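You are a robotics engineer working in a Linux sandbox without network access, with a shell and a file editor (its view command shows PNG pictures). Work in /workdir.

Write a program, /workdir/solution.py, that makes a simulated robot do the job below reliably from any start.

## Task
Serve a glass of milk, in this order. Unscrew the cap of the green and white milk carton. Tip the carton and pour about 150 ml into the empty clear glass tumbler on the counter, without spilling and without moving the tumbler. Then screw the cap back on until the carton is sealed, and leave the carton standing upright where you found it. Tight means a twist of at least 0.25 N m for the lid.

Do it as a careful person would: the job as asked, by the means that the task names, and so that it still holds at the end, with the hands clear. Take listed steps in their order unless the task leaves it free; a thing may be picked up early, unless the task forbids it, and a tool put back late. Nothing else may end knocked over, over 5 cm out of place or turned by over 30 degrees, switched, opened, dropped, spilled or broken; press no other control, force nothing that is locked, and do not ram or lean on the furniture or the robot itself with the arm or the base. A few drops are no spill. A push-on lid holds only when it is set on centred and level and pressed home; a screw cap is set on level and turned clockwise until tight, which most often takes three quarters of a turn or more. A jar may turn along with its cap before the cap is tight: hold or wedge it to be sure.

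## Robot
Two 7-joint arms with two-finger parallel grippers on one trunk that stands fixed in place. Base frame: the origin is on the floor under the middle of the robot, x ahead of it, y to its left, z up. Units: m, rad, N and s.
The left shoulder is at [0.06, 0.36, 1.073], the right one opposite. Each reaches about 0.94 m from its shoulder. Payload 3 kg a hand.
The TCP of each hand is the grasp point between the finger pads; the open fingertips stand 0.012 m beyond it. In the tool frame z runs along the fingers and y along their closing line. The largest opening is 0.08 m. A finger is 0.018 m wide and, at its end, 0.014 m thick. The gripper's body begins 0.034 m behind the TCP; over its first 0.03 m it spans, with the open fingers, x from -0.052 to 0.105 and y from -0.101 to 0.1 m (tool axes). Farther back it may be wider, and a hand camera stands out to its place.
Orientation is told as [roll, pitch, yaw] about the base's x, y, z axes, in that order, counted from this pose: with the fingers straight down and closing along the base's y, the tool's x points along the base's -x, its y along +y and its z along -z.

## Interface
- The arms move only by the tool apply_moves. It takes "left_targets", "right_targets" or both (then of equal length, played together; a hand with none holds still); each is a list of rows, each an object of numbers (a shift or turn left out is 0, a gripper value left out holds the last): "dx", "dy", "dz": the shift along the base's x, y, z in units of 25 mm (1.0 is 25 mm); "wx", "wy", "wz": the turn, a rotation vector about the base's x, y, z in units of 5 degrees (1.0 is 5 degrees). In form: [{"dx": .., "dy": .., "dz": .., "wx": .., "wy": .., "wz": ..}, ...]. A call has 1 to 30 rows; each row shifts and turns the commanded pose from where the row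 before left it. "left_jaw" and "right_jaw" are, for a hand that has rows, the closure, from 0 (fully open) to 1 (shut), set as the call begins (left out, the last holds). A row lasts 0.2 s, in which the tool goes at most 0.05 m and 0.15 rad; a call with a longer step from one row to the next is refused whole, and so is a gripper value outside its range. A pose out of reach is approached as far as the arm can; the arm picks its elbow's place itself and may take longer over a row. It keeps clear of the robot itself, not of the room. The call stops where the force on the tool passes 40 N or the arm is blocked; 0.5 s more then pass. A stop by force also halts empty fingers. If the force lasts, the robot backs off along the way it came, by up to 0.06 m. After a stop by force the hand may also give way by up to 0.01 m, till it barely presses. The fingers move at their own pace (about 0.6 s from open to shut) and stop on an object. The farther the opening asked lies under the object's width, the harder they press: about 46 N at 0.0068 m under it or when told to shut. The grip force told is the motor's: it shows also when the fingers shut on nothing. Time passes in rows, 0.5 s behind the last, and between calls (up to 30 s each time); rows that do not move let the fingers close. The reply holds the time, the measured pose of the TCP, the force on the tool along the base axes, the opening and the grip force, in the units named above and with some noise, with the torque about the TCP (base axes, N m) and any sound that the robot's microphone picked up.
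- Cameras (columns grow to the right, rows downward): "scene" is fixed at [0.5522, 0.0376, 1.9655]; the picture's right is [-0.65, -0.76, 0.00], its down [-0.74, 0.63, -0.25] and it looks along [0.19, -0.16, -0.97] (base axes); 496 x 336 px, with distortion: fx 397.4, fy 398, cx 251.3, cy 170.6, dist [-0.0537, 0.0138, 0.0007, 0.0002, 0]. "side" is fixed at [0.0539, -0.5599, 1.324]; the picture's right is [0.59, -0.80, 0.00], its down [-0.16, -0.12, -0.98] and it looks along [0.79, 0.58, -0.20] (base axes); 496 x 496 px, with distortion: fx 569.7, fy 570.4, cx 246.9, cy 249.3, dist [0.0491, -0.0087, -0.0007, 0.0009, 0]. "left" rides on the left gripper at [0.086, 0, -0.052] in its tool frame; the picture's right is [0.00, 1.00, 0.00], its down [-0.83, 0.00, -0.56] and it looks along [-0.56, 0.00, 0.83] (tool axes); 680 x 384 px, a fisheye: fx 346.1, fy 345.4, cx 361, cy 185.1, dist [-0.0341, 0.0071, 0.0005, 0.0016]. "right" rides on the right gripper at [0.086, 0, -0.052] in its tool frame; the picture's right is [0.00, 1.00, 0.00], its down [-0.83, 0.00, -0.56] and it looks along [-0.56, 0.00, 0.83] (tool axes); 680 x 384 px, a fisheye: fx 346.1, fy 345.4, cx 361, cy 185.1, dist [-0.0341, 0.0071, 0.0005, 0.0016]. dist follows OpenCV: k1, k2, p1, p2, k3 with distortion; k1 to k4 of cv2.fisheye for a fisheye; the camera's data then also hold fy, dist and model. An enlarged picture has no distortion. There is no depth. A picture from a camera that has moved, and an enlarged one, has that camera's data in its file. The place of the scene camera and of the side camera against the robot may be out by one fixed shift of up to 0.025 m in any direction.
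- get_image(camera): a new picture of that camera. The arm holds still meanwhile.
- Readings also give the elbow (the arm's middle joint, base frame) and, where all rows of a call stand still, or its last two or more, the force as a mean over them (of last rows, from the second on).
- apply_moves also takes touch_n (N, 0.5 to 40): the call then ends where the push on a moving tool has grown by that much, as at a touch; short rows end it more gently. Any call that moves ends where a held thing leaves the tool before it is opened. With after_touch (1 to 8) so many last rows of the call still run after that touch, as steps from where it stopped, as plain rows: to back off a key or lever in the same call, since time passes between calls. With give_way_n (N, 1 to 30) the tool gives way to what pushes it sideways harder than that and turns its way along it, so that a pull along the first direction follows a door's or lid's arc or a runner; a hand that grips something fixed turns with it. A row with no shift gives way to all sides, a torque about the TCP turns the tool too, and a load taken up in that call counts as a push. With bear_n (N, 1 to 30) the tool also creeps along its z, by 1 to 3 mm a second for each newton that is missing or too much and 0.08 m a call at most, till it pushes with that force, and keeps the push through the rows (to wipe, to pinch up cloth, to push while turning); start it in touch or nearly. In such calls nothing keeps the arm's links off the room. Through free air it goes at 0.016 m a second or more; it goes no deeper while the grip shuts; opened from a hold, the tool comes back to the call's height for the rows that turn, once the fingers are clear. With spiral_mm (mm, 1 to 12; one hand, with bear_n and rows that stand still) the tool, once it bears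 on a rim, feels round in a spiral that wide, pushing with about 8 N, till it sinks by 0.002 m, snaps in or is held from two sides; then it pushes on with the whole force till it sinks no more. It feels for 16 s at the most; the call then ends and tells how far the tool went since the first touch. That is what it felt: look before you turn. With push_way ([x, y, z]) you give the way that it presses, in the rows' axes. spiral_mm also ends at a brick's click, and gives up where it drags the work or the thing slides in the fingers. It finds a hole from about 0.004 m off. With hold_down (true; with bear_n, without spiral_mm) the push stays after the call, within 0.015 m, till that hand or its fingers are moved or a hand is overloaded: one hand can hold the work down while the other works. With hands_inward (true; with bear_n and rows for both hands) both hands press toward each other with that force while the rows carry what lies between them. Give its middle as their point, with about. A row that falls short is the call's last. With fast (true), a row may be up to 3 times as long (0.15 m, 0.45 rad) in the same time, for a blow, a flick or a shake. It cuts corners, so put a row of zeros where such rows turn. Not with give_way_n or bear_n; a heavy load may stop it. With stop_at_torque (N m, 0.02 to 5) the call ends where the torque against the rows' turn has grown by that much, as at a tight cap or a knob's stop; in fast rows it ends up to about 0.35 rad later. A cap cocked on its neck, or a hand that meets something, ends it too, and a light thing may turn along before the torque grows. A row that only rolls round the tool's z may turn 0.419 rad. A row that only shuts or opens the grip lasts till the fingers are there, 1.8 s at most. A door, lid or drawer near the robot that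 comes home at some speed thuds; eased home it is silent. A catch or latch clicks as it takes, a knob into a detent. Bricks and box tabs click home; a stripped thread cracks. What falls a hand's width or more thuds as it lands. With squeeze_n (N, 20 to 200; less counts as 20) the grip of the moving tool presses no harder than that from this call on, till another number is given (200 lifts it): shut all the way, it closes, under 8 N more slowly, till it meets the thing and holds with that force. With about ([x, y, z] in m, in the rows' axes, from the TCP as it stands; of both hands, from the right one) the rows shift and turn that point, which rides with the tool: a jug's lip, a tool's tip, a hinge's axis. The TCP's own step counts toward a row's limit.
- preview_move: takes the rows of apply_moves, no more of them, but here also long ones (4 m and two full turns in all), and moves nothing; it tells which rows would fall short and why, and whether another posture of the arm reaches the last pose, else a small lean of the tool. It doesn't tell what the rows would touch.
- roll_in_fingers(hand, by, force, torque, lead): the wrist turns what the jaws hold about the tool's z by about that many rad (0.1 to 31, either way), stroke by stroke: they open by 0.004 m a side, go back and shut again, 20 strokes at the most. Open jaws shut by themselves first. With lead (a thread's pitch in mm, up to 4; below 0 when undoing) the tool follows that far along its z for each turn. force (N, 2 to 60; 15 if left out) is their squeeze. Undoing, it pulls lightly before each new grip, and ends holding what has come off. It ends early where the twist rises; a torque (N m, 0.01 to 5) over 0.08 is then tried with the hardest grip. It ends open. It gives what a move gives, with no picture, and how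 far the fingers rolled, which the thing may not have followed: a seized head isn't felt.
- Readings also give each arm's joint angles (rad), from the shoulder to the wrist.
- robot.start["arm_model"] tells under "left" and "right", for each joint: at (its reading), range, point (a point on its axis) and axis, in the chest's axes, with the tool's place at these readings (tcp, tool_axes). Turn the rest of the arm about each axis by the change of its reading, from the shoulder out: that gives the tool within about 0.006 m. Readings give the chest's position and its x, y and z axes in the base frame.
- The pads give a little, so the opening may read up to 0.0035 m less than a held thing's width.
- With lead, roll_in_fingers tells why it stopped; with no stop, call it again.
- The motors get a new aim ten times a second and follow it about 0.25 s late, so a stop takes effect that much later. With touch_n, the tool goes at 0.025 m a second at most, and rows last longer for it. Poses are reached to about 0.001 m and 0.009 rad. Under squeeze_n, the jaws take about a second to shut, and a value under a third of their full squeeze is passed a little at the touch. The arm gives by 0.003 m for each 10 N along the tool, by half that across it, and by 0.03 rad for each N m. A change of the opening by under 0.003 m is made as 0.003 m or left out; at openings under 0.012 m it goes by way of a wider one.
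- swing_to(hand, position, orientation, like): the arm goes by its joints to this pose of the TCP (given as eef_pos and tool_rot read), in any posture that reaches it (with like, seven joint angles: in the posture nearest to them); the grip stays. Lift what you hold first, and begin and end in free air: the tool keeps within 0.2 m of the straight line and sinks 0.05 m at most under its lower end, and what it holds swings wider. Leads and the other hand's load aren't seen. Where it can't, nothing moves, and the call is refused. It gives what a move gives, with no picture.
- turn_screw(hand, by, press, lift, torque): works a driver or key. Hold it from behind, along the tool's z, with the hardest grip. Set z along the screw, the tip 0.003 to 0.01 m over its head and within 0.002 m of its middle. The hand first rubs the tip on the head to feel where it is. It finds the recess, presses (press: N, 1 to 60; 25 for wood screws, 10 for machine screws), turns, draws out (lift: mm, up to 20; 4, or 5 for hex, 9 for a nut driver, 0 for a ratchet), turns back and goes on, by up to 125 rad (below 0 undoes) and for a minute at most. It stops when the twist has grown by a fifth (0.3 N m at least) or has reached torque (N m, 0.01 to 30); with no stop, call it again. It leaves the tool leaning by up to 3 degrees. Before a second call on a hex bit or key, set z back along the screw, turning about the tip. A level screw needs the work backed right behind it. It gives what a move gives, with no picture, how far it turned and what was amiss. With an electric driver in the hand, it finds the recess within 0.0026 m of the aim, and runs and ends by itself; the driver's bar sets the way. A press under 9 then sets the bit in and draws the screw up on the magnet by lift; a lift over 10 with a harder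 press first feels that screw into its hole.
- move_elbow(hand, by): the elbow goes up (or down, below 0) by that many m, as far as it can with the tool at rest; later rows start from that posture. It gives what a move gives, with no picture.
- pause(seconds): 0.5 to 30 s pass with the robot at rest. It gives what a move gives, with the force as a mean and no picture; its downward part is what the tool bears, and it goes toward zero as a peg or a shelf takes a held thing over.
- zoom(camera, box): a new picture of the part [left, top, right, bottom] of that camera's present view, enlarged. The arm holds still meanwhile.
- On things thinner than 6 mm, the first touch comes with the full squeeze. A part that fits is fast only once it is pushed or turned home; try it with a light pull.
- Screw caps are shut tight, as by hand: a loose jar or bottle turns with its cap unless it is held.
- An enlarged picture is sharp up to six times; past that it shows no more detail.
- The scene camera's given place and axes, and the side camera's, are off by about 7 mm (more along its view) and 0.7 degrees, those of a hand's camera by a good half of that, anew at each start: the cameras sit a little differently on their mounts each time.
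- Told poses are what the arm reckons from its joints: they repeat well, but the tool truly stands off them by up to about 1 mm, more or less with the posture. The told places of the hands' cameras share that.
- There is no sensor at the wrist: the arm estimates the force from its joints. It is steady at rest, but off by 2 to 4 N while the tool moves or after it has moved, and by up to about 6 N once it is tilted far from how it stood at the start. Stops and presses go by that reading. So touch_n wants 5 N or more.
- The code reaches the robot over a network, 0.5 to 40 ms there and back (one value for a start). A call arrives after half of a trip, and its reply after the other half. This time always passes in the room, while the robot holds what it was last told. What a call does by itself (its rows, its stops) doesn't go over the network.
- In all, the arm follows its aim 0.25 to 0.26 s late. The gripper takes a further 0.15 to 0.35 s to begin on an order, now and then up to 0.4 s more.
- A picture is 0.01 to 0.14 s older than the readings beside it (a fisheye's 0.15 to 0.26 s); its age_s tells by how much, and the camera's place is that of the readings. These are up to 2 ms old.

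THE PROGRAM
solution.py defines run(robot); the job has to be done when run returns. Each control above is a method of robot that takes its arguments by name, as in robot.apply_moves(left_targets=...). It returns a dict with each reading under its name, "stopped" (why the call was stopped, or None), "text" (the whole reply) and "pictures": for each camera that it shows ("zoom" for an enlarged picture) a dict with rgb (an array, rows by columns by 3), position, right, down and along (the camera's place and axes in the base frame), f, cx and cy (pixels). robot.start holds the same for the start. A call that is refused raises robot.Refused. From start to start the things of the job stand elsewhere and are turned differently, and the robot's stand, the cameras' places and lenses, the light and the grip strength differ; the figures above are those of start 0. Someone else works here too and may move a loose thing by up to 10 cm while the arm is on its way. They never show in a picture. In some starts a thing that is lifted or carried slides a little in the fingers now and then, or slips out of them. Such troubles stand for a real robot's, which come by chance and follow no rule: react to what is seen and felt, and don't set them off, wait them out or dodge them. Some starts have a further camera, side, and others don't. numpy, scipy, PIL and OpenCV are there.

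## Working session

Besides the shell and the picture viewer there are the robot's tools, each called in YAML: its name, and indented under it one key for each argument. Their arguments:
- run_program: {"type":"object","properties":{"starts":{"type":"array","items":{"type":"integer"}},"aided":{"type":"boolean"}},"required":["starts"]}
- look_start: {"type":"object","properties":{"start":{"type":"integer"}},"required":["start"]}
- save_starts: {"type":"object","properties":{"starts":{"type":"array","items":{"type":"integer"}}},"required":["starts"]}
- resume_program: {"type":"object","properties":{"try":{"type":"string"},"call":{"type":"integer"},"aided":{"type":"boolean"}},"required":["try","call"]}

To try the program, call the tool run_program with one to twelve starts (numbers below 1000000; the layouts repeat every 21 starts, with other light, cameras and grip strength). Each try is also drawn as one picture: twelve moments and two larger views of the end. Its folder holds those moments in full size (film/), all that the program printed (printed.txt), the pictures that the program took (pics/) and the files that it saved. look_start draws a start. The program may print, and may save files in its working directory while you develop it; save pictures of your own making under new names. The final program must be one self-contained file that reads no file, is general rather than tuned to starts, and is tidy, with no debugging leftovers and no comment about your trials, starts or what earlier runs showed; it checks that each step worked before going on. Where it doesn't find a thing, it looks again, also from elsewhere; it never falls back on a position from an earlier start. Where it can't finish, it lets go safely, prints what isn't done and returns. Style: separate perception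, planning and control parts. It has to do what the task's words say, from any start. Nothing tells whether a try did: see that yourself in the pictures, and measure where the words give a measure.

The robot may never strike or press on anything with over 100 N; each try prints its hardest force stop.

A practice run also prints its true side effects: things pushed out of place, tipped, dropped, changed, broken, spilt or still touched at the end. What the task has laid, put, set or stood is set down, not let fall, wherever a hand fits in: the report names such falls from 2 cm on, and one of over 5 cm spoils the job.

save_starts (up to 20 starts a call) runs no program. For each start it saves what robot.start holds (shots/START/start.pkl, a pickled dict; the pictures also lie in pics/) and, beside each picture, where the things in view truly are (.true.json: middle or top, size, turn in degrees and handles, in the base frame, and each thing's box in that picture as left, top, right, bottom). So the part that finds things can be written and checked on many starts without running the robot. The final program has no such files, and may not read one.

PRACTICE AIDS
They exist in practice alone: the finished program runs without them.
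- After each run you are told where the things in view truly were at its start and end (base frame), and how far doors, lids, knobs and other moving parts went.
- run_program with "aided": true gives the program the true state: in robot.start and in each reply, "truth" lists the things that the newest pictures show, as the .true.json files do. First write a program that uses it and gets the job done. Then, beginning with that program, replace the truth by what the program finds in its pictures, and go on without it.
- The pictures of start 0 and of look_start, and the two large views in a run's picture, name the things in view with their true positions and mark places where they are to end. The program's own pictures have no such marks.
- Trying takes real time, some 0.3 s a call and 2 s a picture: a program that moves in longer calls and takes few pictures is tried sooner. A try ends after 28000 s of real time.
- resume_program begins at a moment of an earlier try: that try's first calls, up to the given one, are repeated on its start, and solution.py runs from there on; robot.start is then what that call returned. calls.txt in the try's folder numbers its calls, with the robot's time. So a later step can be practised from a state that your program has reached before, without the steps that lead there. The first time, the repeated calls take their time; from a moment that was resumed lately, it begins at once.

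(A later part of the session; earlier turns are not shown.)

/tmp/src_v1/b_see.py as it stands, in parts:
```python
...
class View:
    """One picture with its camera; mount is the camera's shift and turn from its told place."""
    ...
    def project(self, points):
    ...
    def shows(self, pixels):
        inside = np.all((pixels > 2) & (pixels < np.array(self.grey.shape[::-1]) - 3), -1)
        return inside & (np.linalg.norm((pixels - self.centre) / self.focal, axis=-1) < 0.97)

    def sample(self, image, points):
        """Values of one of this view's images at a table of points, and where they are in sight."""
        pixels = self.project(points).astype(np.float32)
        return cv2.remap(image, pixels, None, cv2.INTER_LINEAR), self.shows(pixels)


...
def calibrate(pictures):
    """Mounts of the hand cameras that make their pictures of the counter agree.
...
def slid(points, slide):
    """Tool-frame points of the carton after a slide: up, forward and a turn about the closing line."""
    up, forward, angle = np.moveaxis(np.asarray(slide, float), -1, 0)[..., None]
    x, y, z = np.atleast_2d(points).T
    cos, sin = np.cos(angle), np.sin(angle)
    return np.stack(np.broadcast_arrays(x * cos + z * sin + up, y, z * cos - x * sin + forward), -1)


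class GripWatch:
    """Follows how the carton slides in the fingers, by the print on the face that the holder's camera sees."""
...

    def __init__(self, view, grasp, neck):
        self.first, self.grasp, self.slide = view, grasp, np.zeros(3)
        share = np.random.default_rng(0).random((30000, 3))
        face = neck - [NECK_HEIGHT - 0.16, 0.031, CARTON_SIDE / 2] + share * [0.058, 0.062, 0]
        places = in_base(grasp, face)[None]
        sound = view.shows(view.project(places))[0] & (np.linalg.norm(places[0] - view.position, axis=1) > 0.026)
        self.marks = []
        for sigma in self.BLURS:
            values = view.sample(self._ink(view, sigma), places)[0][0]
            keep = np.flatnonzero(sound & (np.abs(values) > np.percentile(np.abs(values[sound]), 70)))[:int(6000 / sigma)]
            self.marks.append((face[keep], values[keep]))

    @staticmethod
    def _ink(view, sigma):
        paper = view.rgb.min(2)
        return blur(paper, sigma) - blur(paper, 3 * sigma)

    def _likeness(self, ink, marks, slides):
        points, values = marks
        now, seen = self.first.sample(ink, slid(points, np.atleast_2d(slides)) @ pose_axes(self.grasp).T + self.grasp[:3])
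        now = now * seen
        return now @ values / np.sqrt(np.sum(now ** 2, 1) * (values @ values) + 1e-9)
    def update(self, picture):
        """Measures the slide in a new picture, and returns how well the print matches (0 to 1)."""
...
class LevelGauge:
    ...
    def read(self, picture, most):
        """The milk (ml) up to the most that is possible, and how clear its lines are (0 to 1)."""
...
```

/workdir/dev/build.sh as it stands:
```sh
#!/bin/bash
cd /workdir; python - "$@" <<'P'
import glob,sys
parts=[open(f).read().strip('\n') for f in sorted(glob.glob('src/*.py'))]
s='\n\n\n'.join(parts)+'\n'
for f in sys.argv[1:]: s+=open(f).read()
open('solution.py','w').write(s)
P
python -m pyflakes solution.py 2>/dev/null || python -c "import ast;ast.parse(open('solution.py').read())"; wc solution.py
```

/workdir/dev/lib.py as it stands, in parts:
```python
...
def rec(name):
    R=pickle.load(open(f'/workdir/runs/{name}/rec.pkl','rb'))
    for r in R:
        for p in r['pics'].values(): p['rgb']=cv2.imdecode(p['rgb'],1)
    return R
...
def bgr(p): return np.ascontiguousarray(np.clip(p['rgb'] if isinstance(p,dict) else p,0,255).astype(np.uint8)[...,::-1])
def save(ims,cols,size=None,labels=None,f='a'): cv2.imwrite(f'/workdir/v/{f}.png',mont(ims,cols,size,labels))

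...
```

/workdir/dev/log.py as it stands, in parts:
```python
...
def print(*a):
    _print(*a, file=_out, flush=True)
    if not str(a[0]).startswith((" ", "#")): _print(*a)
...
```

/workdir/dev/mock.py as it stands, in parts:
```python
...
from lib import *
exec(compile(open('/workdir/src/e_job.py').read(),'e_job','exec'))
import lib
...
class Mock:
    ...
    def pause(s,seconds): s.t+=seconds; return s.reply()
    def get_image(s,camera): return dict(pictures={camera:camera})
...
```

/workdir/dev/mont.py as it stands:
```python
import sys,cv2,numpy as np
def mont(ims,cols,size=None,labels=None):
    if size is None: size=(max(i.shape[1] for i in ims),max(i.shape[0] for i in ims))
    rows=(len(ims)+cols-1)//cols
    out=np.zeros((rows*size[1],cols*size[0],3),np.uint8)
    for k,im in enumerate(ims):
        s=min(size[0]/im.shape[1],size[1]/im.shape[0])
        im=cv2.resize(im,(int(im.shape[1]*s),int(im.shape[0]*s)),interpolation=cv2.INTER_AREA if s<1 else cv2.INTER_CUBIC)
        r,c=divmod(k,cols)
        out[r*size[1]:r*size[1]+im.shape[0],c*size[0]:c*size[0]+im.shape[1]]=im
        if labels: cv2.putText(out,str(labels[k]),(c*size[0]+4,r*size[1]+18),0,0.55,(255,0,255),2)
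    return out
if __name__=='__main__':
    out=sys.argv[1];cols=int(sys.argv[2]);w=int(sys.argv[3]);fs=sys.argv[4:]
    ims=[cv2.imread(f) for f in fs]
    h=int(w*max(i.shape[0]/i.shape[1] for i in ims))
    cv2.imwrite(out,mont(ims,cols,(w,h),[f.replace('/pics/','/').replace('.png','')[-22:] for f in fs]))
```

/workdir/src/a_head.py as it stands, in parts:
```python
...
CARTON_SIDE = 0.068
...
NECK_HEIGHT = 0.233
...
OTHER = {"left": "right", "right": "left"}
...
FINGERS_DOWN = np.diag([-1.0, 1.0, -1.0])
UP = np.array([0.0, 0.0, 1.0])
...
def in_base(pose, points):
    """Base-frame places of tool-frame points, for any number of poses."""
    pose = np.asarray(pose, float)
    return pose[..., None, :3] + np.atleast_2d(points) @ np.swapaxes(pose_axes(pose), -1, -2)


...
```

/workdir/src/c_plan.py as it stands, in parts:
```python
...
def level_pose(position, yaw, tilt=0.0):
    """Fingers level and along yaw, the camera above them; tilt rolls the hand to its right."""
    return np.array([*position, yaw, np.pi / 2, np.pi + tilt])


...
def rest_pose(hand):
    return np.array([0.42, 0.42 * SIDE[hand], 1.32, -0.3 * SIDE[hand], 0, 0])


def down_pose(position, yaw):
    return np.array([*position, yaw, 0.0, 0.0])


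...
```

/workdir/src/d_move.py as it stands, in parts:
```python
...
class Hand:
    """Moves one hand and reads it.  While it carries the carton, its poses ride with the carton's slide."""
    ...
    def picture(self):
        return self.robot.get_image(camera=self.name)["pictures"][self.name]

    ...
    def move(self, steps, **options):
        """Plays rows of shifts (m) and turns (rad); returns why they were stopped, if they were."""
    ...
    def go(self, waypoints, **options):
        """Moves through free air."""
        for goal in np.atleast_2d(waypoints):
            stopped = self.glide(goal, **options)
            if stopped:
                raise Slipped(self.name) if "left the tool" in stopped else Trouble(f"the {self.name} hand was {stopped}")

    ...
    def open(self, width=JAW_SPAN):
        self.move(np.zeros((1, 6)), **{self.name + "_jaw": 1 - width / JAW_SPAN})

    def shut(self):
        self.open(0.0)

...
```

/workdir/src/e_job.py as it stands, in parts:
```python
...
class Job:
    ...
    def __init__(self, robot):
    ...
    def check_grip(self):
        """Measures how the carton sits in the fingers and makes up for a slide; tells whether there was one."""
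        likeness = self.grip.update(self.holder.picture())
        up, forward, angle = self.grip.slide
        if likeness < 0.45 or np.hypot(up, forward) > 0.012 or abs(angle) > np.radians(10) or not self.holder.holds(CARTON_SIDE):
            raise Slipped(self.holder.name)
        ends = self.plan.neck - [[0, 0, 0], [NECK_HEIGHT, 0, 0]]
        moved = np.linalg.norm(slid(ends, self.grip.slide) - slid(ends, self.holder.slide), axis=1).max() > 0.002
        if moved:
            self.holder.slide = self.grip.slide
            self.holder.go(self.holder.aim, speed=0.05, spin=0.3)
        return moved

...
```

run_program:
  starts: [33,25,24,28,29,31]
  aided: true

```text
start 33: the program ran to its end; ended at 494 s after 322 calls; force stops 0; side effects: none; picture: runs/019_start33/film.png
truly, at the start (base frame, m): milk carton middle [0.855, 0.026, 1.016], turned -46.0 degrees; tumbler middle [0.833, -0.139, 0.946], turned -20.0 degrees; lid middle [0.855, 0.026, 1.131], turned -46.0 degrees
truly, at the end (base frame, m): milk carton middle [0.856, 0.026, 1.016], turned -45.0 degrees; tumbler middle [0.833, -0.139, 0.946], turned -20.0 degrees
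truly, parts that move: microwave door turns from 0 (shut) to 100 (open) degrees: 0 at the start, 0 to 0 on the way, 0 at the end; microwave power dial turns from 0 (shut) to 180 (open) degrees: 180 at the start, 180 to 180 on the way, 180 at the end; microwave timer dial turns from 0 (shut) to 300 (open) degrees: 0 at the start, 0 to 0 on the way, 0 at the end; microwave turntable turns from 0 (shut) to 90 (open) degrees: 0 at the start, 0 to 0 on the way, 0 at the end

start 25: the program ran to its end; ended at 327 s after 219 calls; force stops 1, the hardest at 40 N; side effects: none; picture: runs/019_start25/film.png
truly, at the start (base frame, m): milk carton middle [0.823, -0.092, 1.016], turned 81.0 degrees; tumbler middle [0.691, -0.015, 0.946], turned 76.0 degrees; lid middle [0.823, -0.092, 1.131], turned 81.0 degrees; microwave power dial middle [0.85, -0.403, 1.094], turned to 180.0 degrees (shut 0.0, open 180.0)
truly, at the end (base frame, m): milk carton middle [0.822, -0.093, 1.016], turned 80.0 degrees; tumbler middle [0.691, -0.015, 0.946], turned 76.0 degrees
truly, parts that move: microwave power dial turns from 0 (shut) to 180 (open) degrees: 180 at the start, 180 to 180 on the way, 180 at the end; microwave door turns from 0 (shut) to 100 (open) degrees: 0 at the start, 0 to 0 on the way, 0 at the end; microwave timer dial turns from 0 (shut) to 300 (open) degrees: 0 at the start, 0 to 0 on the way, 0 at the end; microwave turntable turns from 0 (shut) to 90 (open) degrees: 0 at the start, 0 to 0 on the way, 0 at the end

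start 24: the program ran to its end; ended at 307 s after 207 calls; force stops 0; side effects: none; picture: runs/019_start24/film.png
truly, at the start (base frame, m): milk carton middle [0.843, 0.102, 1.016], turned -129.0 degrees; tumbler middle [0.856, -0.163, 0.946], turned -151.0 degrees; lid middle [0.843, 0.102, 1.131], turned -129.0 degrees
truly, at the end (base frame, m): milk carton middle [0.844, 0.101, 1.016], turned -129.0 degrees; tumbler middle [0.856, -0.163, 0.946], turned -151.0 degrees
truly, parts that move: microwave door turns from 0 (shut) to 100 (open) degrees: 0 at the start, 0 to 0 on the way, 0 at the end; microwave power dial turns from 0 (shut) to 180 (open) degrees: 180 at the start, 180 to 180 on the way, 180 at the end; microwave timer dial turns from 0 (shut) to 300 (open) degrees: 0 at the start, 0 to 0 on the way, 0 at the end; microwave turntable turns from 0 (shut) to 90 (open) degrees: 0 at the start, 0 to 0 on the way, 0 at the end

start 28: the program ran to its end; ended at 311 s after 218 calls; force stops 0; side effects: none; picture: runs/019_start28/film.png
truly, at the start (base frame, m): milk carton middle [0.819, 0.094, 1.016], turned 69.0 degrees; tumbler middle [0.81, -0.198, 0.946], turned -62.0 degrees; lid middle [0.819, 0.094, 1.131], turned 69.0 degrees
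truly, at the end (base frame, m): milk carton middle [0.818, 0.094, 1.016], turned 69.0 degrees; tumbler middle [0.81, -0.198, 0.946], turned -62.0 degrees
truly, parts that move: microwave door turns from 0 (shut) to 100 (open) degrees: 0 at the start, 0 to 0 on the way, 0 at the end; microwave power dial turns from 0 (shut) to 180 (open) degrees: 180 at the start, 180 to 180 on the way, 180 at the end; microwave timer dial turns from 0 (shut) to 300 (open) degrees: 0 at the start, 0 to 0 on the way, 0 at the end; microwave turntable turns from 0 (shut) to 90 (open) degrees: 0 at the start, 0 to 0 on the way, 0 at the end

start 29: the program ran to its end; ended at 294 s after 216 calls; force stops 0; side effects: none; picture: runs/019_start29/film.png
truly, at the start (base frame, m): milk carton middle [0.748, -0.02, 1.016], turned 40.0 degrees; tumbler middle [0.691, -0.211, 0.946], turned 178.0 degrees; lid middle [0.748, -0.02, 1.131], turned 40.0 degrees
truly, at the end (base frame, m): milk carton middle [0.748, -0.019, 1.016], turned 40.0 degrees; tumbler middle [0.691, -0.211, 0.946], turned 178.0 degrees
truly, parts that move: microwave door turns from 0 (shut) to 100 (open) degrees: 0 at the start, 0 to 0 on the way, 0 at the end; microwave power dial turns from 0 (shut) to 180 (open) degrees: 180 at the start, 180 to 180 on the way, 180 at the end; microwave timer dial turns from 0 (shut) to 300 (open) degrees: 0 at the start, 0 to 0 on the way, 0 at the end; microwave turntable turns from 0 (shut) to 90 (open) degrees: 0 at the start, 0 to 0 on the way, 0 at the end

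start 31: the program ran to its end; ended at 312 s after 212 calls; force stops 0; side effects: none; picture: runs/019_start31/film.png
truly, at the start (base frame, m): milk carton middle [0.846, 0.066, 1.016], turned -100.0 degrees; tumbler middle [0.788, -0.258, 0.946], turned -96.0 degrees; lid middle [0.846, 0.066, 1.131], turned -100.0 degrees; microwave power dial middle [0.9, -0.353, 1.094], turned to 180.0 degrees (shut 0.0, open 180.0)
truly, at the end (base frame, m): milk carton middle [0.845, 0.066, 1.016], turned -101.0 degrees; tumbler middle [0.788, -0.258, 0.946], turned -96.0 degrees
truly, parts that move: microwave power dial turns from 0 (shut) to 180 (open) degrees: 180 at the start, 180 to 180 on the way, 180 at the end; microwave door turns from 0 (shut) to 100 (open) degrees: 0 at the start, 0 to 0 on the way, 0 at the end; microwave timer dial turns from 0 (shut) to 300 (open) degrees: 0 at the start, 0 to 0 on the way, 0 at the end; microwave turntable turns from 0 (shut) to 90 (open) degrees: 0 at the start, 0 to 0 on the way, 0 at the end
```

```bash
cd /workdir; cat > dev/sum.sh <<'E'
#!/bin/bash
cd /workdir/runs
for r in "$@"; do echo "== $r"
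grep -E "^ *\[[0-9. ]+\] (! |REFUSED|MISS|plan |homing |tighten |start_thread |carton_unmoved False|carton_seen_at False|> recover)|^Not|^The|Traceback|STOP" $r/log.txt | grep -v -E "come off|as was asked" | sed 's/^ *//' | cut -c1-200
grep " read " $r/log.txt | tail -1 | sed 's/^ *//'
echo "rises:" $(grep "nudge 0.008" $r/log.txt | awk '{print $6}') "| max swing off" $(grep " swing " $r/log.txt | python -c "
import sys,re
print(max(abs(float(x)) for l in sys.stdin for x in re.findall(r'-?\d+\.\d*',l.split('off')[1].split(']')[0])))") "| min grip q" $(grep " update " $r/log.txt | sed 's/.*q=//' | cut -c1-4 | sort | head -1) "| last slide" $(grep " update " $r/log.txt | tail -1 | sed 's/.*q=//;s/milk.*//')
done
E
chmod +x dev/sum.sh; cd runs; ../dev/sum.sh 019_*
```

```text
== 019_start24
[27 50.5] plan left cost 0.89 neck 0.093 yaw 51 end [0.58   0.06   1.06   0.3936] cap_yaw 0.68 move False (2.8s)
[164 255.2] start_thread True lid [0.584, 0.06, 1.152] y152.0 t1 
[192 281.8] tighten 268 deg 
[128 193.1] read 153 ml q=0.72 tilt 53.4 age 0.198 Fz -5.4 
rises: 2.8 | max swing off 0.0341 | min grip q 0.84 | last slide 0.88 [-0.2 0.2] -0.0
== 019_start25
[27 51.4] plan right cost 4.55 neck 0.080 yaw -10 end [ 0.58   -0.06    1.073  -0.1717] cap_yaw -0.68 move False (2.9s)
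[167 260.4] apply_moves STOP: stopped in row 5 (right hand): the force on the tool passed its limit at 40 N (the readings are from after the
[171 268.6] start_thread True lid [0.586, -0.061, 1.152] y146.0 t1 
[202 298.7] tighten 269 deg 
[124 187.7] read 159 ml q=0.62 tilt 51.6 age 0.173 Fz -5.5 
rises: 8.5 8.1 3.0 | max swing off 0.1053 | min grip q 0.91 | last slide 0.95 [-0.6 0.4] -1.8
== 019_start28
[27 50.7] plan right cost 1.51 neck 0.093 yaw -21 end [ 0.58   -0.06    1.06   -0.3647] cap_yaw -0.68 move False (2.4s)
[171 255.4] start_thread True lid [0.584, -0.063, 1.152] y142.0 t1 
[202 285.4] tighten 284 deg 
[135 192.8] read 148 ml q=0.61 tilt 56.2 age 0.18 Fz -2.8 
rises: 3.0 | max swing off 0.0198 | min grip q 0.85 | last slide 0.98 [-0.3 -0.1] 0.1
== 019_start29
[27 50.4] plan left cost 0.89 neck 0.093 yaw 40 end [ 0.58   -0.1     1.06    0.6936] cap_yaw 0.47 move False (3.5s)
[171 244.2] start_thread True lid [0.583, -0.097, 1.151] y-9.0 t0 
[201 272.3] tighten 272 deg 
[135 188.1] read 151 ml q=0.67 tilt 56.2 age 0.237 Fz -5.0 
rises: 3.4 | max swing off 0.0263 | min grip q 0.92 | last slide 0.96 [-0.4 0. ] 0.5
== 019_start31
[27 51.2] plan right cost 2.26 neck 0.093 yaw -11 end [ 0.58  -0.06   1.06  -0.193] cap_yaw -0.68 move False (3.1s)
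[164 256.2] start_thread True lid [0.584, -0.061, 1.151] y-19.0 t1 
[196 286.6] tighten 268 deg 
[128 193.5] read 157 ml q=0.56 tilt 52.9 age 0.19 Fz -5.7 
rises: 4.0 | max swing off 0.0357 | min grip q 0.53 | last slide 0.79 [-0.9 1.1] -2.9
== 019_start33
[27 51.9] plan left cost 2.13 neck 0.093 yaw -45 end [ 0.7696  0.0044  1.06   -1.0708] cap_yaw 0.00 move True (8.7s)
[79 147.2] plan left cost 1.08 neck 0.093 yaw 27 end [ 0.58   -0.02    1.06    0.4798] cap_yaw 0.58 move False (3.3s)
[219 350.0] start_thread True lid [0.583, -0.018, 1.153] y-113.0 t0 
[255 384.0] tighten 280 deg 
[297 456.6] homing left cost 2.13 neck 0.093 yaw -62 end [ 0.8532  0.0298  1.06   -0.7926] cap_yaw 0.00 move True 
[183 290.3] read 153 ml q=0.73 tilt 54.6 age 0.223 Fz -8.5 
rises: 3.2 | max swing off 0.0785 | min grip q 0.91 | last slide 0.96 [0. 0.] 0.0
```

```bash
cd /workdir/runs; awk '/> close_carton/{f=1} f{print} /> tighten/{f=0}' 019_start25/log.txt | cut -c1-330; grep " update " 019_start31/log.txt | cut -c1-150
```

```text
 [134 202.4] > close_carton
  [134 202.4] > fetch_cap
   [138 208.5] find_cap [0.701  0.4381 0.9   ] off [-0.1  0.2] lid [0.7, 0.439, 0.905] y-104.0 t0 
  [148 226.5] > sight_neck
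   [149 226.5] update q=0.95 [0.2 0.3] 0.7 milk carton [0.585, -0.061, 1.036] y80.0 t0 
   [152 231.4] find_spout [ 0.2 -2.3 -0.5] q=0.57 
   [154 237.0] find_spout [ 0.2  0.2 -0.3] q=0.86 
   [155 237.0] update q=0.96 [0.1 0.2] 0.5 milk carton [0.584, -0.061, 1.036] y80.0 t1 
  [155 237.0] sight_neck [ 0.5851 -0.0619  1.153 ] carton-true err [ 1.1 -0.9 -0. ] lid [0.585, -0.062, 1.195] y-132.0 t0 milk carton [0.584, -0.061, 1.036] y80.0 t1 (0.4s)
  [155 237.0] > start_thread
   [156 239.2]    z [ 0.5852 -0.0628  1.17  ] 22 [-1.5 -0.5  1.5] Mz 0.15 | A -6.2 -0.01 {}
   [157 240.8]    z [ 0.5851 -0.0622  1.1655] 22 [ 0.3 -2.6  4.1] Mz 0.04 | A -9.4 0.09 {'bear_n': 6}
   [158 243.3]    z [ 0.5847 -0.0631  1.1661] -59 [-4.1  1.3  7.6] Mz -0.08 | A -9.3 0.09 {'bear_n': 6, 'stop_at_torque': 0.35}
   [159 244.6]    z [ 0.5848 -0.0622  1.167 ] -59 [-2.  -0.9  1.7] Mz -0.16 | A -4.1 0.13 {}
   [159 244.6] nudge 0.004 -> 0.9 lid [0.585, -0.063, 1.158] y149.0 t0 milk carton [0.584, -0.061, 1.036] y80.0 t1 
   [160 246.0]    z [ 0.5847 -0.063   1.1755] -59 [-1.   1.2  0.3] Mz -0.09 | A -3.5 0.14 {}
   [160 246.0] nudge 0.008 -> 8.5 lid [0.585, -0.064, 1.167] y149.0 t0 milk carton [0.584, -0.061, 1.036] y80.0 t1 
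   [161 248.9]    z [ 0.5871 -0.0618  1.1691] 21 [-2.8 -0.3 -0.2] Mz -0.05 | A -3.3 0.12 {}
   [162 250.5]    z [ 0.5868 -0.0616  1.166 ] 21 [-0.7 -0.1  5.6] Mz 0.04 | A -8.6 0.16 {'bear_n': 6}
   [163 253.0]    z [ 0.587  -0.0621  1.1661] -59 [-2.9 -1.6  6.4] Mz -0.05 | A -11.4 -0.04 {'bear_n': 6, 'stop_at_torque': 0.35}
   [164 254.3]    z [ 0.5872 -0.062   1.1674] -59 [-1.2 -0.9  0.4] Mz -0.03 | A -5.3 -0.23 {}
   [164 254.3] nudge 0.004 -> 1.3 lid [0.587, -0.063, 1.159] y147.0 t0 milk carton [0.584, -0.061, 1.036] y80.0 t0 
   [165 255.7]    z [ 0.5871 -0.0615  1.1755] -59 [-2.4 -0.1  1.3] Mz -0.02 | A -5.4 -0.22 {}
   [165 255.7] nudge 0.008 -> 8.1 lid [0.587, -0.062, 1.167] y147.0 t0 milk carton [0.584, -0.061, 1.036] y80.0 t1 
   [166 258.8]    z [ 0.5855 -0.0603  1.17  ] 21 [-1.6  0.5  0.8] Mz -0.01 | A -5.4 -0.1 {}
   [167 260.4] apply_moves STOP: stopped in row 5 (right hand): the force on the tool passed its limit at 40 N (the readings are from after the
   [167 260.4] apply_moves text: stops so far: 1, the hardest at 40 N
   [167 260.4]    z [ 0.5858 -0.0614  1.1652] 21 [-0.3 -0.8  1.4] Mz -0.1 | A -4.4 -0.08 {'bear_n': 6}
   [168 264.6]    z [ 0.5856 -0.0608  1.1605] -60 [-3.1  0.7  5.7] Mz 0.09 | A -10.7 -0.08 {'bear_n': 6, 'stop_at_torque': 0.35}
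   [169 265.9]    z [ 0.5857 -0.0603  1.1622] -60 [-2.4  1.5  0.4] Mz 0.09 | A -5.5 0.03 {}
   [169 265.9] nudge 0.004 -> 1.7 lid [0.585, -0.061, 1.153] y147.0 t1 milk carton [0.584, -0.061, 1.036] y80.0 t1 
   [170 267.2]    z [ 0.5861 -0.0605  1.1652] -60 [ -1.5   0.7 -12.5] Mz -0.04 | A 6.4 0.06 {}
   [170 267.2] nudge 0.008 -> 3.0 lid [0.586, -0.061, 1.156] y147.0 t1 milk carton [0.585, -0.061, 1.04] y80.0 t0 
   [171 268.6]    z [ 0.5858 -0.0606  1.1607] -60 [-2.7  0.5  0.6] Mz 0.11 | A -3.3 -0.01 {}
   [171 268.6] nudge -0.0095 -> -4.5 lid [0.586, -0.061, 1.152] y146.0 t1 milk carton [0.584, -0.061, 1.035] y80.0 t1 
  [171 268.6] start_thread True lid [0.586, -0.061, 1.152] y146.0 t1 
  [171 268.6] > tighten
    [40 73.2] update q=0.99 [-0.  0.] 0.0 milk carton [0.845, 0.067, 1.036] y-101.0 t1 
    [42 75.7] update q=0.82 [-0.3  1.3] -2.8 milk carton [0.825, -0.034, 1.034] y-101.0 t3 
    [45 81.2] update q=0.80 [-0.5  0.9] -3.3 milk carton [0.582, -0.034, 1.035] y-101.0 t1 (0.3s)
    [47 82.9] update q=0.81 [-0.5  1. ] -3.2 milk carton [0.583, -0.061, 1.035] y-101.0 t0 (0.3s)
   [50 87.8] update q=0.79 [-0.3  1.4] -2.7 milk carton [0.583, -0.061, 1.035] y-101.0 t0 
   [55 97.6] update q=0.79 [-0.3  1.4] -2.7 milk carton [0.583, -0.061, 1.035] y-101.0 t0 (0.3s)
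    [76 164.3] update q=0.77 [-0.8  0.9] -2.7 milk carton [0.582, -0.319, 1.035] y-140.0 t0 (0.3s)
    [79 167.4] update q=0.76 [-0.7  0.8] -2.7 milk carton [0.711, -0.319, 1.035] y-140.0 t0 (0.3s)
     [82 169.7] update q=0.75 [-0.6  1.2] -2.3 milk carton [0.702, -0.326, 1.04] y-140.0 t18 
     [84 171.8] update q=0.70 [-0.5  1.4] -2.1 milk carton [0.697, -0.331, 1.033] y-140.0 t36 
     [92 176.0] update q=0.58 [-0.5  1.2] -2.3 milk carton [0.692, -0.336, 1.011] y-140.0 t65 (0.4s)
     [99 179.3] update q=0.53 [-0.4  1.4] -2.1 milk carton [0.688, -0.339, 1.016] y-140.0 t74 (0.3s)
    [132 198.8] update q=0.78 [-0.7  0.9] -2.6 milk carton [0.711, -0.319, 1.035] y-140.0 t0 (0.3s)
    [134 201.8] update q=0.78 [-0.8  0.9] -2.7 milk carton [0.582, -0.319, 1.035] y-140.0 t0 
    [136 206.4] update q=0.80 [-0.6  1.3] -2.5 milk carton [0.583, -0.06, 1.035] y-101.0 t1 
   [153 236.1] update q=0.78 [-0.7  1.3] -2.5 milk carton [0.583, -0.06, 1.035] y-101.0 t1 
   [158 245.9] update q=0.79 [-1.   0.9] -3.0 milk carton [0.583, -0.06, 1.035] y-101.0 t1 
   [202 294.5] update q=0.77 [-0.8  1.3] -2.7 milk carton [0.583, -0.06, 1.035] y-101.0 t1 
   [204 295.5] update q=0.78 [-1.   0.8] -3.2 milk carton [0.582, -0.06, 1.034] y-101.0 t1 (0.3s)
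   [206 300.6] update q=0.79 [-0.9  1.1] -2.9 milk carton [0.845, 0.066, 1.034] y-101.0 t0 
```

```bash
cd /workdir/runs; grep -h " update " 013_start25/log.txt | cut -c1-150; echo; for r in 012_* 013_* 019_*; do echo $r $(grep " update " $r/log.txt | sed 's/.*q=//' | cut -c1-4 | sort | head -3); done; cd ../dev; cat t30.py | head -30
```

```text
   [37 74.2] update q=0.30 [-16.2   1.5] 4.2 milk carton [0.822, -0.093, 1.017] y80.0 t0 
   [87 160.7] update q=1.00 [-0.  0.] -0.0 milk carton [0.821, -0.092, 1.036] y80.0 t0 
   [89 163.1] update q=0.21 [-6.6 -3.2] -10.8 milk carton [0.803, -0.136, 1.018] y79.0 t4 (0.3s)
   [196 337.8] update q=0.99 [-0.  0.] -0.0 milk carton [0.828, -0.081, 1.035] y96.0 t1 
   [198 339.9] update q=0.99 [0. 0.] 0.0 milk carton [0.809, -0.13, 1.037] y95.0 t0 
   [200 343.9] update q=0.97 [-0.  0.] -0.0 milk carton [0.586, -0.13, 1.036] y96.0 t0 (0.3s)
   [202 346.5] update q=0.89 [-0.3  0.1] -0.1 milk carton [0.586, -0.02, 1.036] y96.0 t0 
   [204 349.3] update q=0.88 [-0.2  0. ] -0.1 milk carton [0.585, -0.143, 1.036] y88.0 t0 
   [206 353.3] update q=0.88 [-0.2  0.1] -0.1 milk carton [0.804, -0.143, 1.036] y80.0 t0 
   [208 355.3] update q=0.90 [-0.3 -0. ] -0.2 milk carton [0.824, -0.094, 1.036] y80.0 t0 (0.3s)

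012_start12 0.26 0.93 0.93
012_start2 0.25 0.66 0.69
012_start5 0.16 0.86 0.91
012_start9 0.67 0.68 0.73
013_start22 0.79 0.80 0.80
013_start23 0.92 0.92 0.93
013_start25 0.21 0.30 0.88
013_start26 0.87 0.87 0.87
013_start27 0.86 0.89 0.89
013_start33
019_start24 0.84 0.84 0.85
019_start25 0.91 0.95 0.95
019_start28 0.85 0.85 0.88
019_start29 0.92 0.93 0.93
019_start31 0.53 0.58 0.70
019_start33 0.91 0.91 0.94
from lib import *
import os
for d in sorted(glob.glob('/workdir/runs/*')):
    if not os.path.exists(d+'/rec.pkl') or '011_' in d: continue
    R=pickle.load(open(d+'/rec.pkl','rb')); prev=None; ev=[]; t0=None; held=0; lift=None
    for r in R:
        p=r['rep']; T={t['name']:t for t in p.get('truth') or []}; c=T.get('milk carton')
        if 'left_width' not in p or c is None: continue
        hs=[h for h in HANDS if .063<p[h+'_width']<.07 and p[h+'_finger_force']>15]
        if not hs: prev=None; continue
        h=hs[0]; M=Rotation.from_euler('xyz',p[h+'_tool_rot']).as_matrix()@FINGERS_DOWN; rel=(np.array(c['centre'])-p[h+'_eef_pos'])@M
        if prev is None: t0=p['clock']
        elif np.linalg.norm(rel-prev)>.0025: ev.append(f"#{r['n']} +{p['clock']-t0:.0f}s {r['tag'].split('/')[-1][:8]} {np.round((rel-prev)*1000).astype(int)}")
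        prev=rel; held=p['clock']-t0
    print(os.path.basename(d),f'held {held:.0f}s',' | '.join(ev)[:420])
```

```bash
cd /workdir; python - <<'E'
def sub(f,a,b):
    s=open(f).read(); assert s.count(a)==1,(f,a,s.count(a)); open(f,'w').write(s.replace(a,b))
b='src/b_see.py'
s=open(b).read(); i=s.index('    def __init__(self, view, grasp, neck):'); j=s.index('    @staticmethod\n    def _ink')
s=s[:i]+'''    def __init__(self, view, grasp, neck):
        self.first, self.grasp, self.slide, self.marks = view, grasp, np.zeros(3), None
        share = np.random.default_rng(0).random((30000, 3))
        self.face = neck - [NECK_HEIGHT - 0.16, 0.031, CARTON_SIDE / 2] + share * [0.058, 0.062, 0]
        self.learn(view.picture)

    def learn(self, picture):
        """Takes the marks of the print from a picture that shows the carton at its present slide."""
        view, places = self.first, in_base(self.grasp, slid(self.face, self.slide))[None]
        sound = view.shows(view.project(places))[0] & (np.linalg.norm(places[0] - view.position, axis=1) > 0.026)
        self.marks = []
        for sigma in self.BLURS:
            values = view.sample(self._ink(View(picture), sigma), places)[0][0]
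            keep = np.flatnonzero(sound & (np.abs(values) > np.percentile(np.abs(values[sound]), 70)))[:int(6000 / sigma)]
            self.marks.append((self.face[keep], values[keep]))

'''+s[j:]
open(b,'w').write(s)
e='src/e_job.py'
sub(e,'''        likeness = self.grip.update(self.holder.picture())
''','''        picture = self.holder.picture()
        likeness = self.grip.update(picture)
''')
sub(e,'''        if moved:
            self.holder.slide''','''        if moved:
            self.grip.learn(picture)
            self.holder.slide''')
E
cd dev; export OMP_NUM_THREADS=1; cat > t40.py <<'E'
from lib import *
for n in sys.argv[1:]:
    R=rec(n); S=[(c,p) for c,p in [(r['kw']['camera'],next(iter(r['pics'].values()))) for r in R if r['name']=='get_image' and r['tag'].endswith('survey')] if c!='scene'][:10]
    mounts,views,spots=calibrate(S)
    h=OTHER[[r['kw']['hand'] for r in R if r['name']=='roll_in_fingers'][0]]
    G=None; ims=[]; last=None; held=np.zeros(3)
    for r in R:
        if h+'_tool_rot' in r['rep']: last=r['rep']
        if r['name']=='get_image' and r['kw']['camera']==h and last[h+'_width']<.07 and last[h+'_width']>.06:
            p=r['pics'][h]
            if G is None:
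                A=Rotation.from_euler('xyz',last[h+'_tool_rot']).as_matrix()@FINGERS_DOWN
                grasp=level_pose(last[h+'_eef_pos'],np.arctan2(A[1,2],A[0,2])); neck=np.array([.093,0,.005])
                G=GripWatch(View(p,mounts[h]),grasp,neck); ims.append(bgr(p)); continue
            q=G.update(p); ends=neck-[[0,0,0],[NECK_HEIGHT,0,0]]
            mv=np.linalg.norm(slid(ends,G.slide)-slid(ends,held),axis=1).max()>.002
            if mv: held=G.slide; G.learn(p)
            print(r['n'],f"{q:.2f}",(G.slide*[1000,1000,57.3]).round(1),mv,end=' | ')
            if r['n'] in (42,99,136): ims.append(bgr(p))
    print(); save(ims,2)
E
python t40.py 019_start31
```

```text
40 0.99 [0. 0. 0.] False | 42 0.83 [-0.2  1.5 -2.7] True | 45 0.98 [-0.2  1.6 -2.6] False | 47 0.98 [-0.2  1.6 -2.7] False | 50 0.98 [-0.3  1.5 -2.7] False | 55 0.98 [-0.3  1.6 -2.7] False | 76 0.97 [-0.5  1.3 -2.3] False | 79 0.96 [-0.4  1.4 -2.1] False | 82 0.95 [-0.5  1.3 -2.3] False | 84 0.92 [-0.5  1.4 -2.2] False | 92 0.83 [-0.2  1.5 -2. ] False | 99 0.79 [-0.2  1.5 -2. ] False | 132 0.97 [-0.4  1.4 -2.1] False | 134 0.97 [-0.5  1.3 -2.2] False | 136 0.98 [-0.5  1.5 -2.4] False | 153 0.98 [-0.7  1.5 -2.4] False | 158 0.98 [-0.7  1.5 -2.5] False | 202 0.98 [-0.7  1.4 -2.6] False | 204 0.98 [-0.8  1.4 -2.7] False | 206 0.99 [-0.8  1.4 -2.6] False | 
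```

View /workdir/v/a.png

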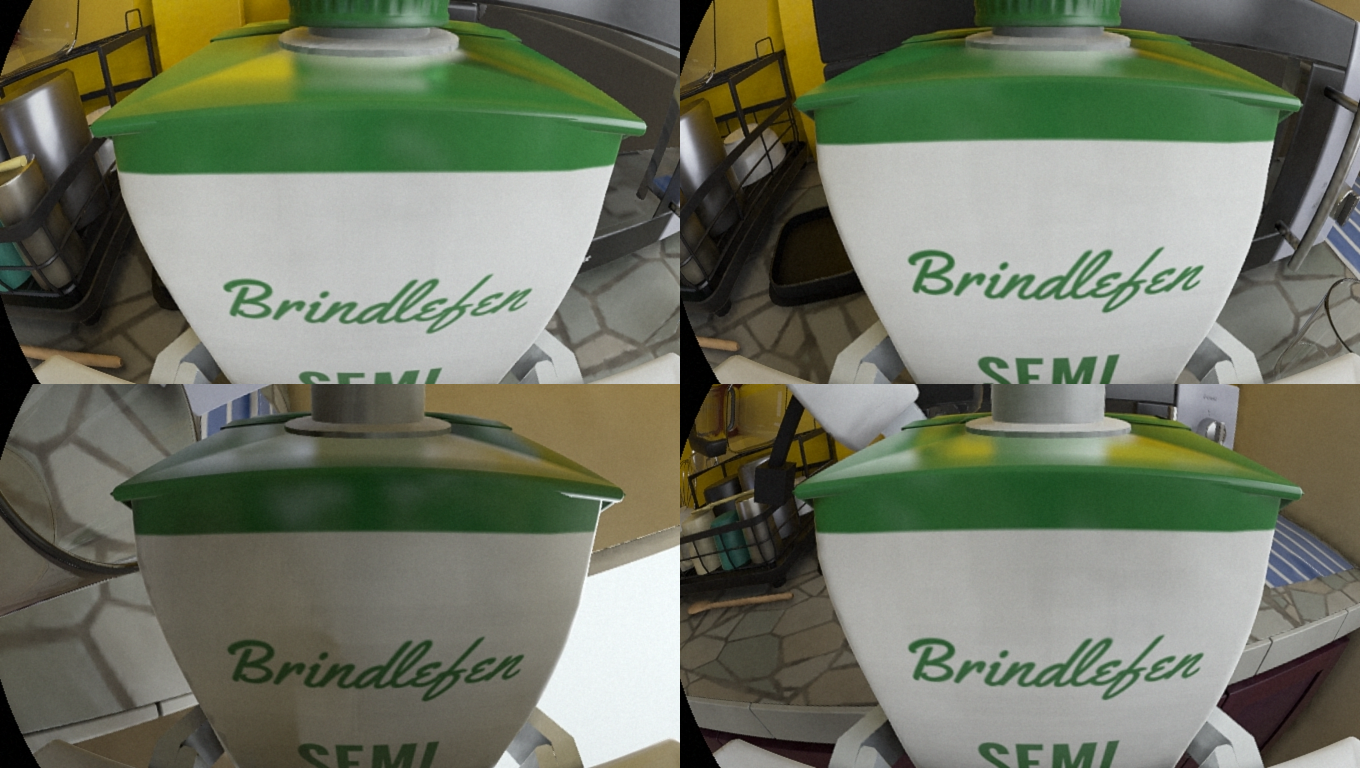

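```bash
cd /workdir; grep -E "> close_carton|> fetch_cap" runs/019_start24/log.txt | head -2; cat > dev/dump.py <<'E'


def run(robot):
    rd = dict(robot.pause(seconds=0.5))
    h = Hand(robot, "right", rd, None); h.aim = rest_pose("right")
    g = np.array([0.856, -0.163, 0.9]); p = g + [0, -0.038, 0.082]
    h.open(0.03)
    h.go([down_pose([0.6, -0.33, 1.25], 0), down_pose(p + 0.15 * UP, 0), down_pose(p + 0.03 * UP, 0)])
    h.go(down_pose(p, 0), speed=0.03); h.shut(); print(h.read("width"))
    h.go([down_pose(p + 0.1 * UP, 0), down_pose([0.80, -0.25, 1.10], 0)], speed=0.08)
    print(h.move([[0, 0, 0, 0, -0.07, 0]] * 28)); robot.pause(seconds=5); print(h.read("tool_rot"))
    print(robot.get_image(camera="scene").get("truth"))
E
dev/build.sh dev/dump.py
```

```text
 [138 210.3] > close_carton
  [138 210.3] > fetch_cap
 1603  9488 80020 solution.py
```

resume_program:
  try: "019_start24"
  call: 138
  aided: true

```text
start 24: the program ran to its end; ended at 238 s after 12 calls; force stops 0; side effects: milk carton is still touched; picture: runs/020_start24/film.png
truly, at the start (base frame, m): milk carton middle [0.843, 0.102, 1.016], turned -129.0 degrees; tumbler middle [0.856, -0.163, 0.946], turned -151.0 degrees; lid middle [0.843, 0.102, 1.131], turned -129.0 degrees
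truly, at the end (base frame, m): milk carton middle [0.584, 0.061, 1.036], turned -157.0 degrees; tumbler middle [0.856, -0.163, 0.946], turned -151.0 degrees; microwave door middle [0.978, -0.174, 1.041], turned to 0.0 degrees (shut 0.0, open 100.0); microwave power dial middle [0.95, -0.403, 1.094], turned to 180.0 degrees (shut 0.0, open 180.0); microwave timer dial middle [0.95, -0.403, 0.997], turned to 0.0 degrees (shut 0.0, open 300.0); lid middle [0.803, -0.439, 0.905], turned 24.0 degrees; microwave turntable middle [1.144, -0.182, 0.948], turned to 0.0 degrees (shut 0.0, open 90.0)
truly, parts that move: microwave door turns from 0 (shut) to 100 (open) degrees: 0 at the start, 0 to 0 on the way, 0 at the end; microwave power dial turns from 0 (shut) to 180 (open) degrees: 180 at the start, 180 to 180 on the way, 180 at the end; microwave timer dial turns from 0 (shut) to 300 (open) degrees: 0 at the start, 0 to 0 on the way, 0 at the end; microwave turntable turns from 0 (shut) to 90 (open) degrees: 0 at the start, 0 to 0 on the way, 0 at the end
0.0
None
[ 0.028 -1.518 -0.024]
[{'name': 'milk carton', 'centre': [0.584, 0.061, 1.036], 'size': [0.069, 0.069, 0.233], 'yaw': -157.0, 'tilt': 0, 'foot_top_z': [0.919, 1.153]}, {'name': 'tumbler', 'centre': [0.856, -0.163, 0.946], 'size': [0.08, 0.078, 0.092], 'yaw': -151.0, 'tilt': 0, 'foot_top_z': [0.9, 0.992]}, {'name': 'microwave door', 'centre': [0.978, -0.174, 1.041], 'handles': [[0.926, -0.319, 1.041]], 'moves': 'turns', 'axis': [0.0, 0.0, -1.0], 'pivot': [0.964, -0.002, 1.035], 'now': 0.0, 'shut_open': [0.0, 100.0]}, {'name': 'microwave power dial', 'centre': [0.95, -0.403, 1.094], 'handles': [[0.95, -0.403, 1.094]], 'moves': 'turns', 'axis': [1.0, 0.0, 0.0], 'pivot': [0.964, -0.403, 1.094], 'now': 180.0, 'shut_open':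 [0.0, 180.0]}, {'name': 'microwave timer dial', 'centre': [0.95, -0.403, 0.997], 'handles': [[0.95, -0.403, 0.997]], 'moves': 'turns', 'axis': [1.0, 0.0, 0.0], 'pivot': [0.964, -0.403, 0.997], 'now': 0.0, 'shut_open': [0.0, 300.0]}, {'name': 'lid', 'centre': [0.803, -0.439, 0.905], 'size': [0.027, 0.027, 0.011], 'yaw': 24.0, 'tilt': 0, 'foot_top_z': [0.9, 0.911]}, {'name': 'microwave turntable', 'centre': [1.144, -0.182, 0.948], 'moves': 'turns', 'axis': [0.0, 0.0, 1.0], 'pivot': [1.144, -0.182, 0.94], 'now': 0.0, 'shut_open': [0.0, 90.0]}]
```

View /workdir/runs/020_start24/film.png

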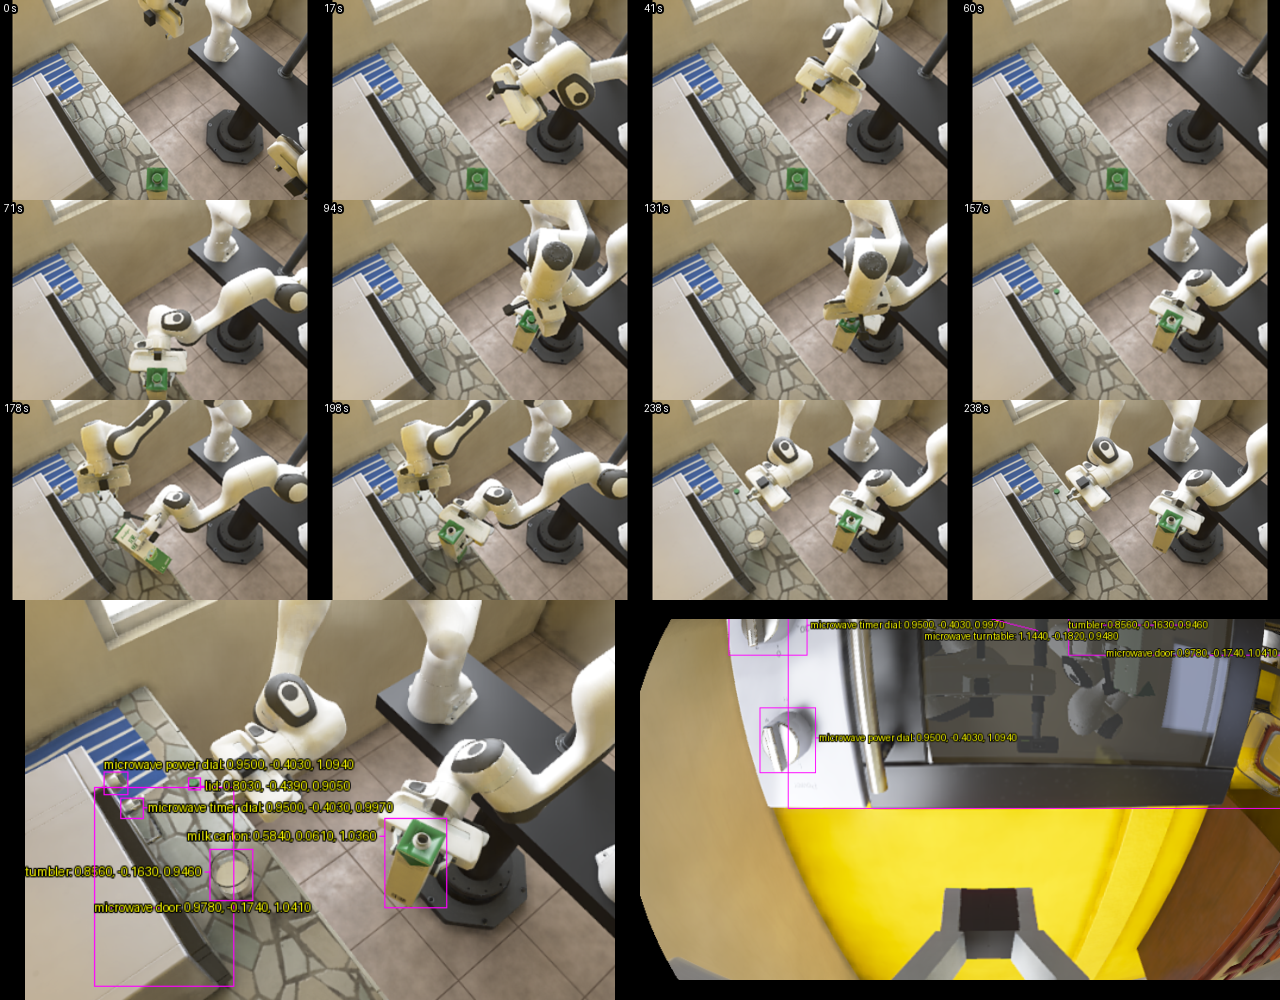

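```bash
cd /workdir; cat > dev/dump.py <<'E'


def run(robot):
    rd = dict(robot.pause(seconds=0.5))
    h = Hand(robot, "right", rd, None); h.aim = rest_pose("right")
    p = np.array([0.856, -0.163 - 0.09, 0.99])
    h.shut()
    h.go([down_pose([0.6, -0.33, 1.25], 1.2), down_pose(p + 0.15 * UP, 1.57), down_pose(p, 1.57)])
    print(h.move([[0, 0.05, 0, 0, 0, 0], [0, 0.09, 0, 0, 0, 0]], fast=True)); h.move([[0, 0, 0.04, 0, 0, 0]] * 3); robot.pause(seconds=8)
E
dev/build.sh dev/dump.py
```

```text
 1600  9474 79816 solution.py
```

resume_program:
  try: "019_start24"
  call: 138
  aided: true

```text
start 24: the program ran to its end; ended at 229 s after 8 calls; force stops 0; side effects: milk carton is still touched; picture: runs/021_start24/film.png
truly, at the start (base frame, m): milk carton middle [0.843, 0.102, 1.016], turned -129.0 degrees; tumbler middle [0.856, -0.163, 0.946], turned -151.0 degrees; lid middle [0.843, 0.102, 1.131], turned -129.0 degrees
truly, at the end (base frame, m): milk carton middle [0.584, 0.061, 1.036], turned -158.0 degrees; tumbler middle [0.856, -0.163, 0.946], turned -151.0 degrees; microwave door middle [0.978, -0.174, 1.041], turned to 0.0 degrees (shut 0.0, open 100.0); microwave timer dial middle [0.95, -0.403, 0.997], turned to 0.0 degrees (shut 0.0, open 300.0); microwave power dial middle [0.95, -0.403, 1.094], turned to 180.0 degrees (shut 0.0, open 180.0); lid middle [0.803, -0.439, 0.905], turned 24.0 degrees; microwave turntable middle [1.144, -0.182, 0.948], turned to 0.0 degrees (shut 0.0, open 90.0); dish cloth middle [0.99, -0.63, 0.901], its own corners [[0.843, -0.486, 0.901], [0.844, -0.773, 0.901], [1.137, -0.773, 0.901], [1.135, -0.488, 0.901]], 97% lying open
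truly, parts that move: microwave power dial turns from 0 (shut) to 180 (open) degrees: 180 at the start, 180 to 180 on the way, 180 at the end; microwave timer dial turns from 0 (shut) to 300 (open) degrees: 0 at the start, 0 to 0 on the way, 0 at the end; microwave door turns from 0 (shut) to 100 (open) degrees: 0 at the start, 0 to 0 on the way, 0 at the end; microwave turntable turns from 0 (shut) to 90 (open) degrees: 0 at the start, 0 to 0 on the way, 0 at the end
None
```

```bash
cd /workdir; cat > dev/dump.py <<'E'


def run(robot):
    rd = dict(robot.pause(seconds=0.5))
    h = Hand(robot, "right", rd, None); h.aim = rest_pose("right")
    g = np.array([0.856, -0.163, 0.9]); p = g + [0, -0.038, 0.084]
    P = lambda q: np.array([*q, 0, 0.7, 0])
    h.open(0.03)
    h.go([P([0.6, -0.33, 1.25]), P(p + [-0.04, 0, 0.1]), P(p + 0.03 * UP)])
    h.go(P(p), speed=0.03); h.shut(); print(h.read("width"), h.read("eef_pos"))
    h.go([P(p + 0.1 * UP), P([0.80, -0.25, 1.10])], speed=0.08)
    print(h.move([[0, 0, 0, 0.07, 0, 0]] * 26)); robot.pause(seconds=5); print(h.read("tool_rot"))
E
dev/build.sh dev/dump.py
```

```text
 1603  9490 79966 solution.py
```

resume_program:
  try: "019_start24"
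  call: 138
  aided: true

```text
start 24: the program ran to its end; ended at 238 s after 11 calls; force stops 0; side effects: glass tipped; spilled 128 ml or g; spilled 5 ml, which were soaked up; glass was pushed out of place; glass is still touched; milk carton is still touched; picture: runs/022_start24/film.png
truly, at the start (base frame, m): milk carton middle [0.843, 0.102, 1.016], turned -129.0 degrees; tumbler middle [0.856, -0.163, 0.946], turned -151.0 degrees; lid middle [0.843, 0.102, 1.131], turned -129.0 degrees
truly, at the end (base frame, m): milk carton middle [0.584, 0.061, 1.036], turned -157.0 degrees; tumbler middle [0.802, -0.218, 1.143], turned 175.0 degrees; microwave door middle [0.978, -0.174, 1.041], turned to 0.0 degrees (shut 0.0, open 100.0); microwave power dial middle [0.95, -0.403, 1.094], turned to 180.0 degrees (shut 0.0, open 180.0); microwave timer dial middle [0.95, -0.403, 0.997], turned to 0.0 degrees (shut 0.0, open 300.0); lid middle [0.803, -0.439, 0.905], turned 24.0 degrees; microwave turntable middle [1.144, -0.182, 0.948], turned to 0.0 degrees (shut 0.0, open 90.0)
truly, parts that move: microwave power dial turns from 0 (shut) to 180 (open) degrees: 180 at the start, 180 to 180 on the way, 180 at the end; microwave timer dial turns from 0 (shut) to 300 (open) degrees: 0 at the start, 0 to 0 on the way, 0 at the end; microwave door turns from 0 (shut) to 100 (open) degrees: 0 at the start, 0 to 0 on the way, 0 at the end; microwave turntable turns from 0 (shut) to 90 (open) degrees: 0 at the start, 0 to 0 on the way, 0 at the end
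0.0048 [ 0.8563 -0.2009  0.9845]
None
[ 1.756  0.157 -0.688]
```

```bash
cd /workdir; python - <<'E'
s=open('dev/dump.py').read()
s=s.replace('''    print(h.move([[0, 0, 0, 0.07, 0, 0]] * 26)); robot.pause(seconds=5); print(h.read("tool_rot"))''','''    T = lambda: [(t["centre"], t["tilt"]) for t in robot.get_image(camera="scene")["truth"] if t["name"] == "tumbler"]
    for k in (26, 6, 6):
        print(h.move([[0, 0, 0, 0.07, 0, 0]] * k)); robot.pause(seconds=10); print(h.read("tool_rot"), T())''')
open('dev/dump.py','w').write(s)
E
dev/build.sh dev/dump.py
```

```text
 1605  9510 80119 solution.py
```

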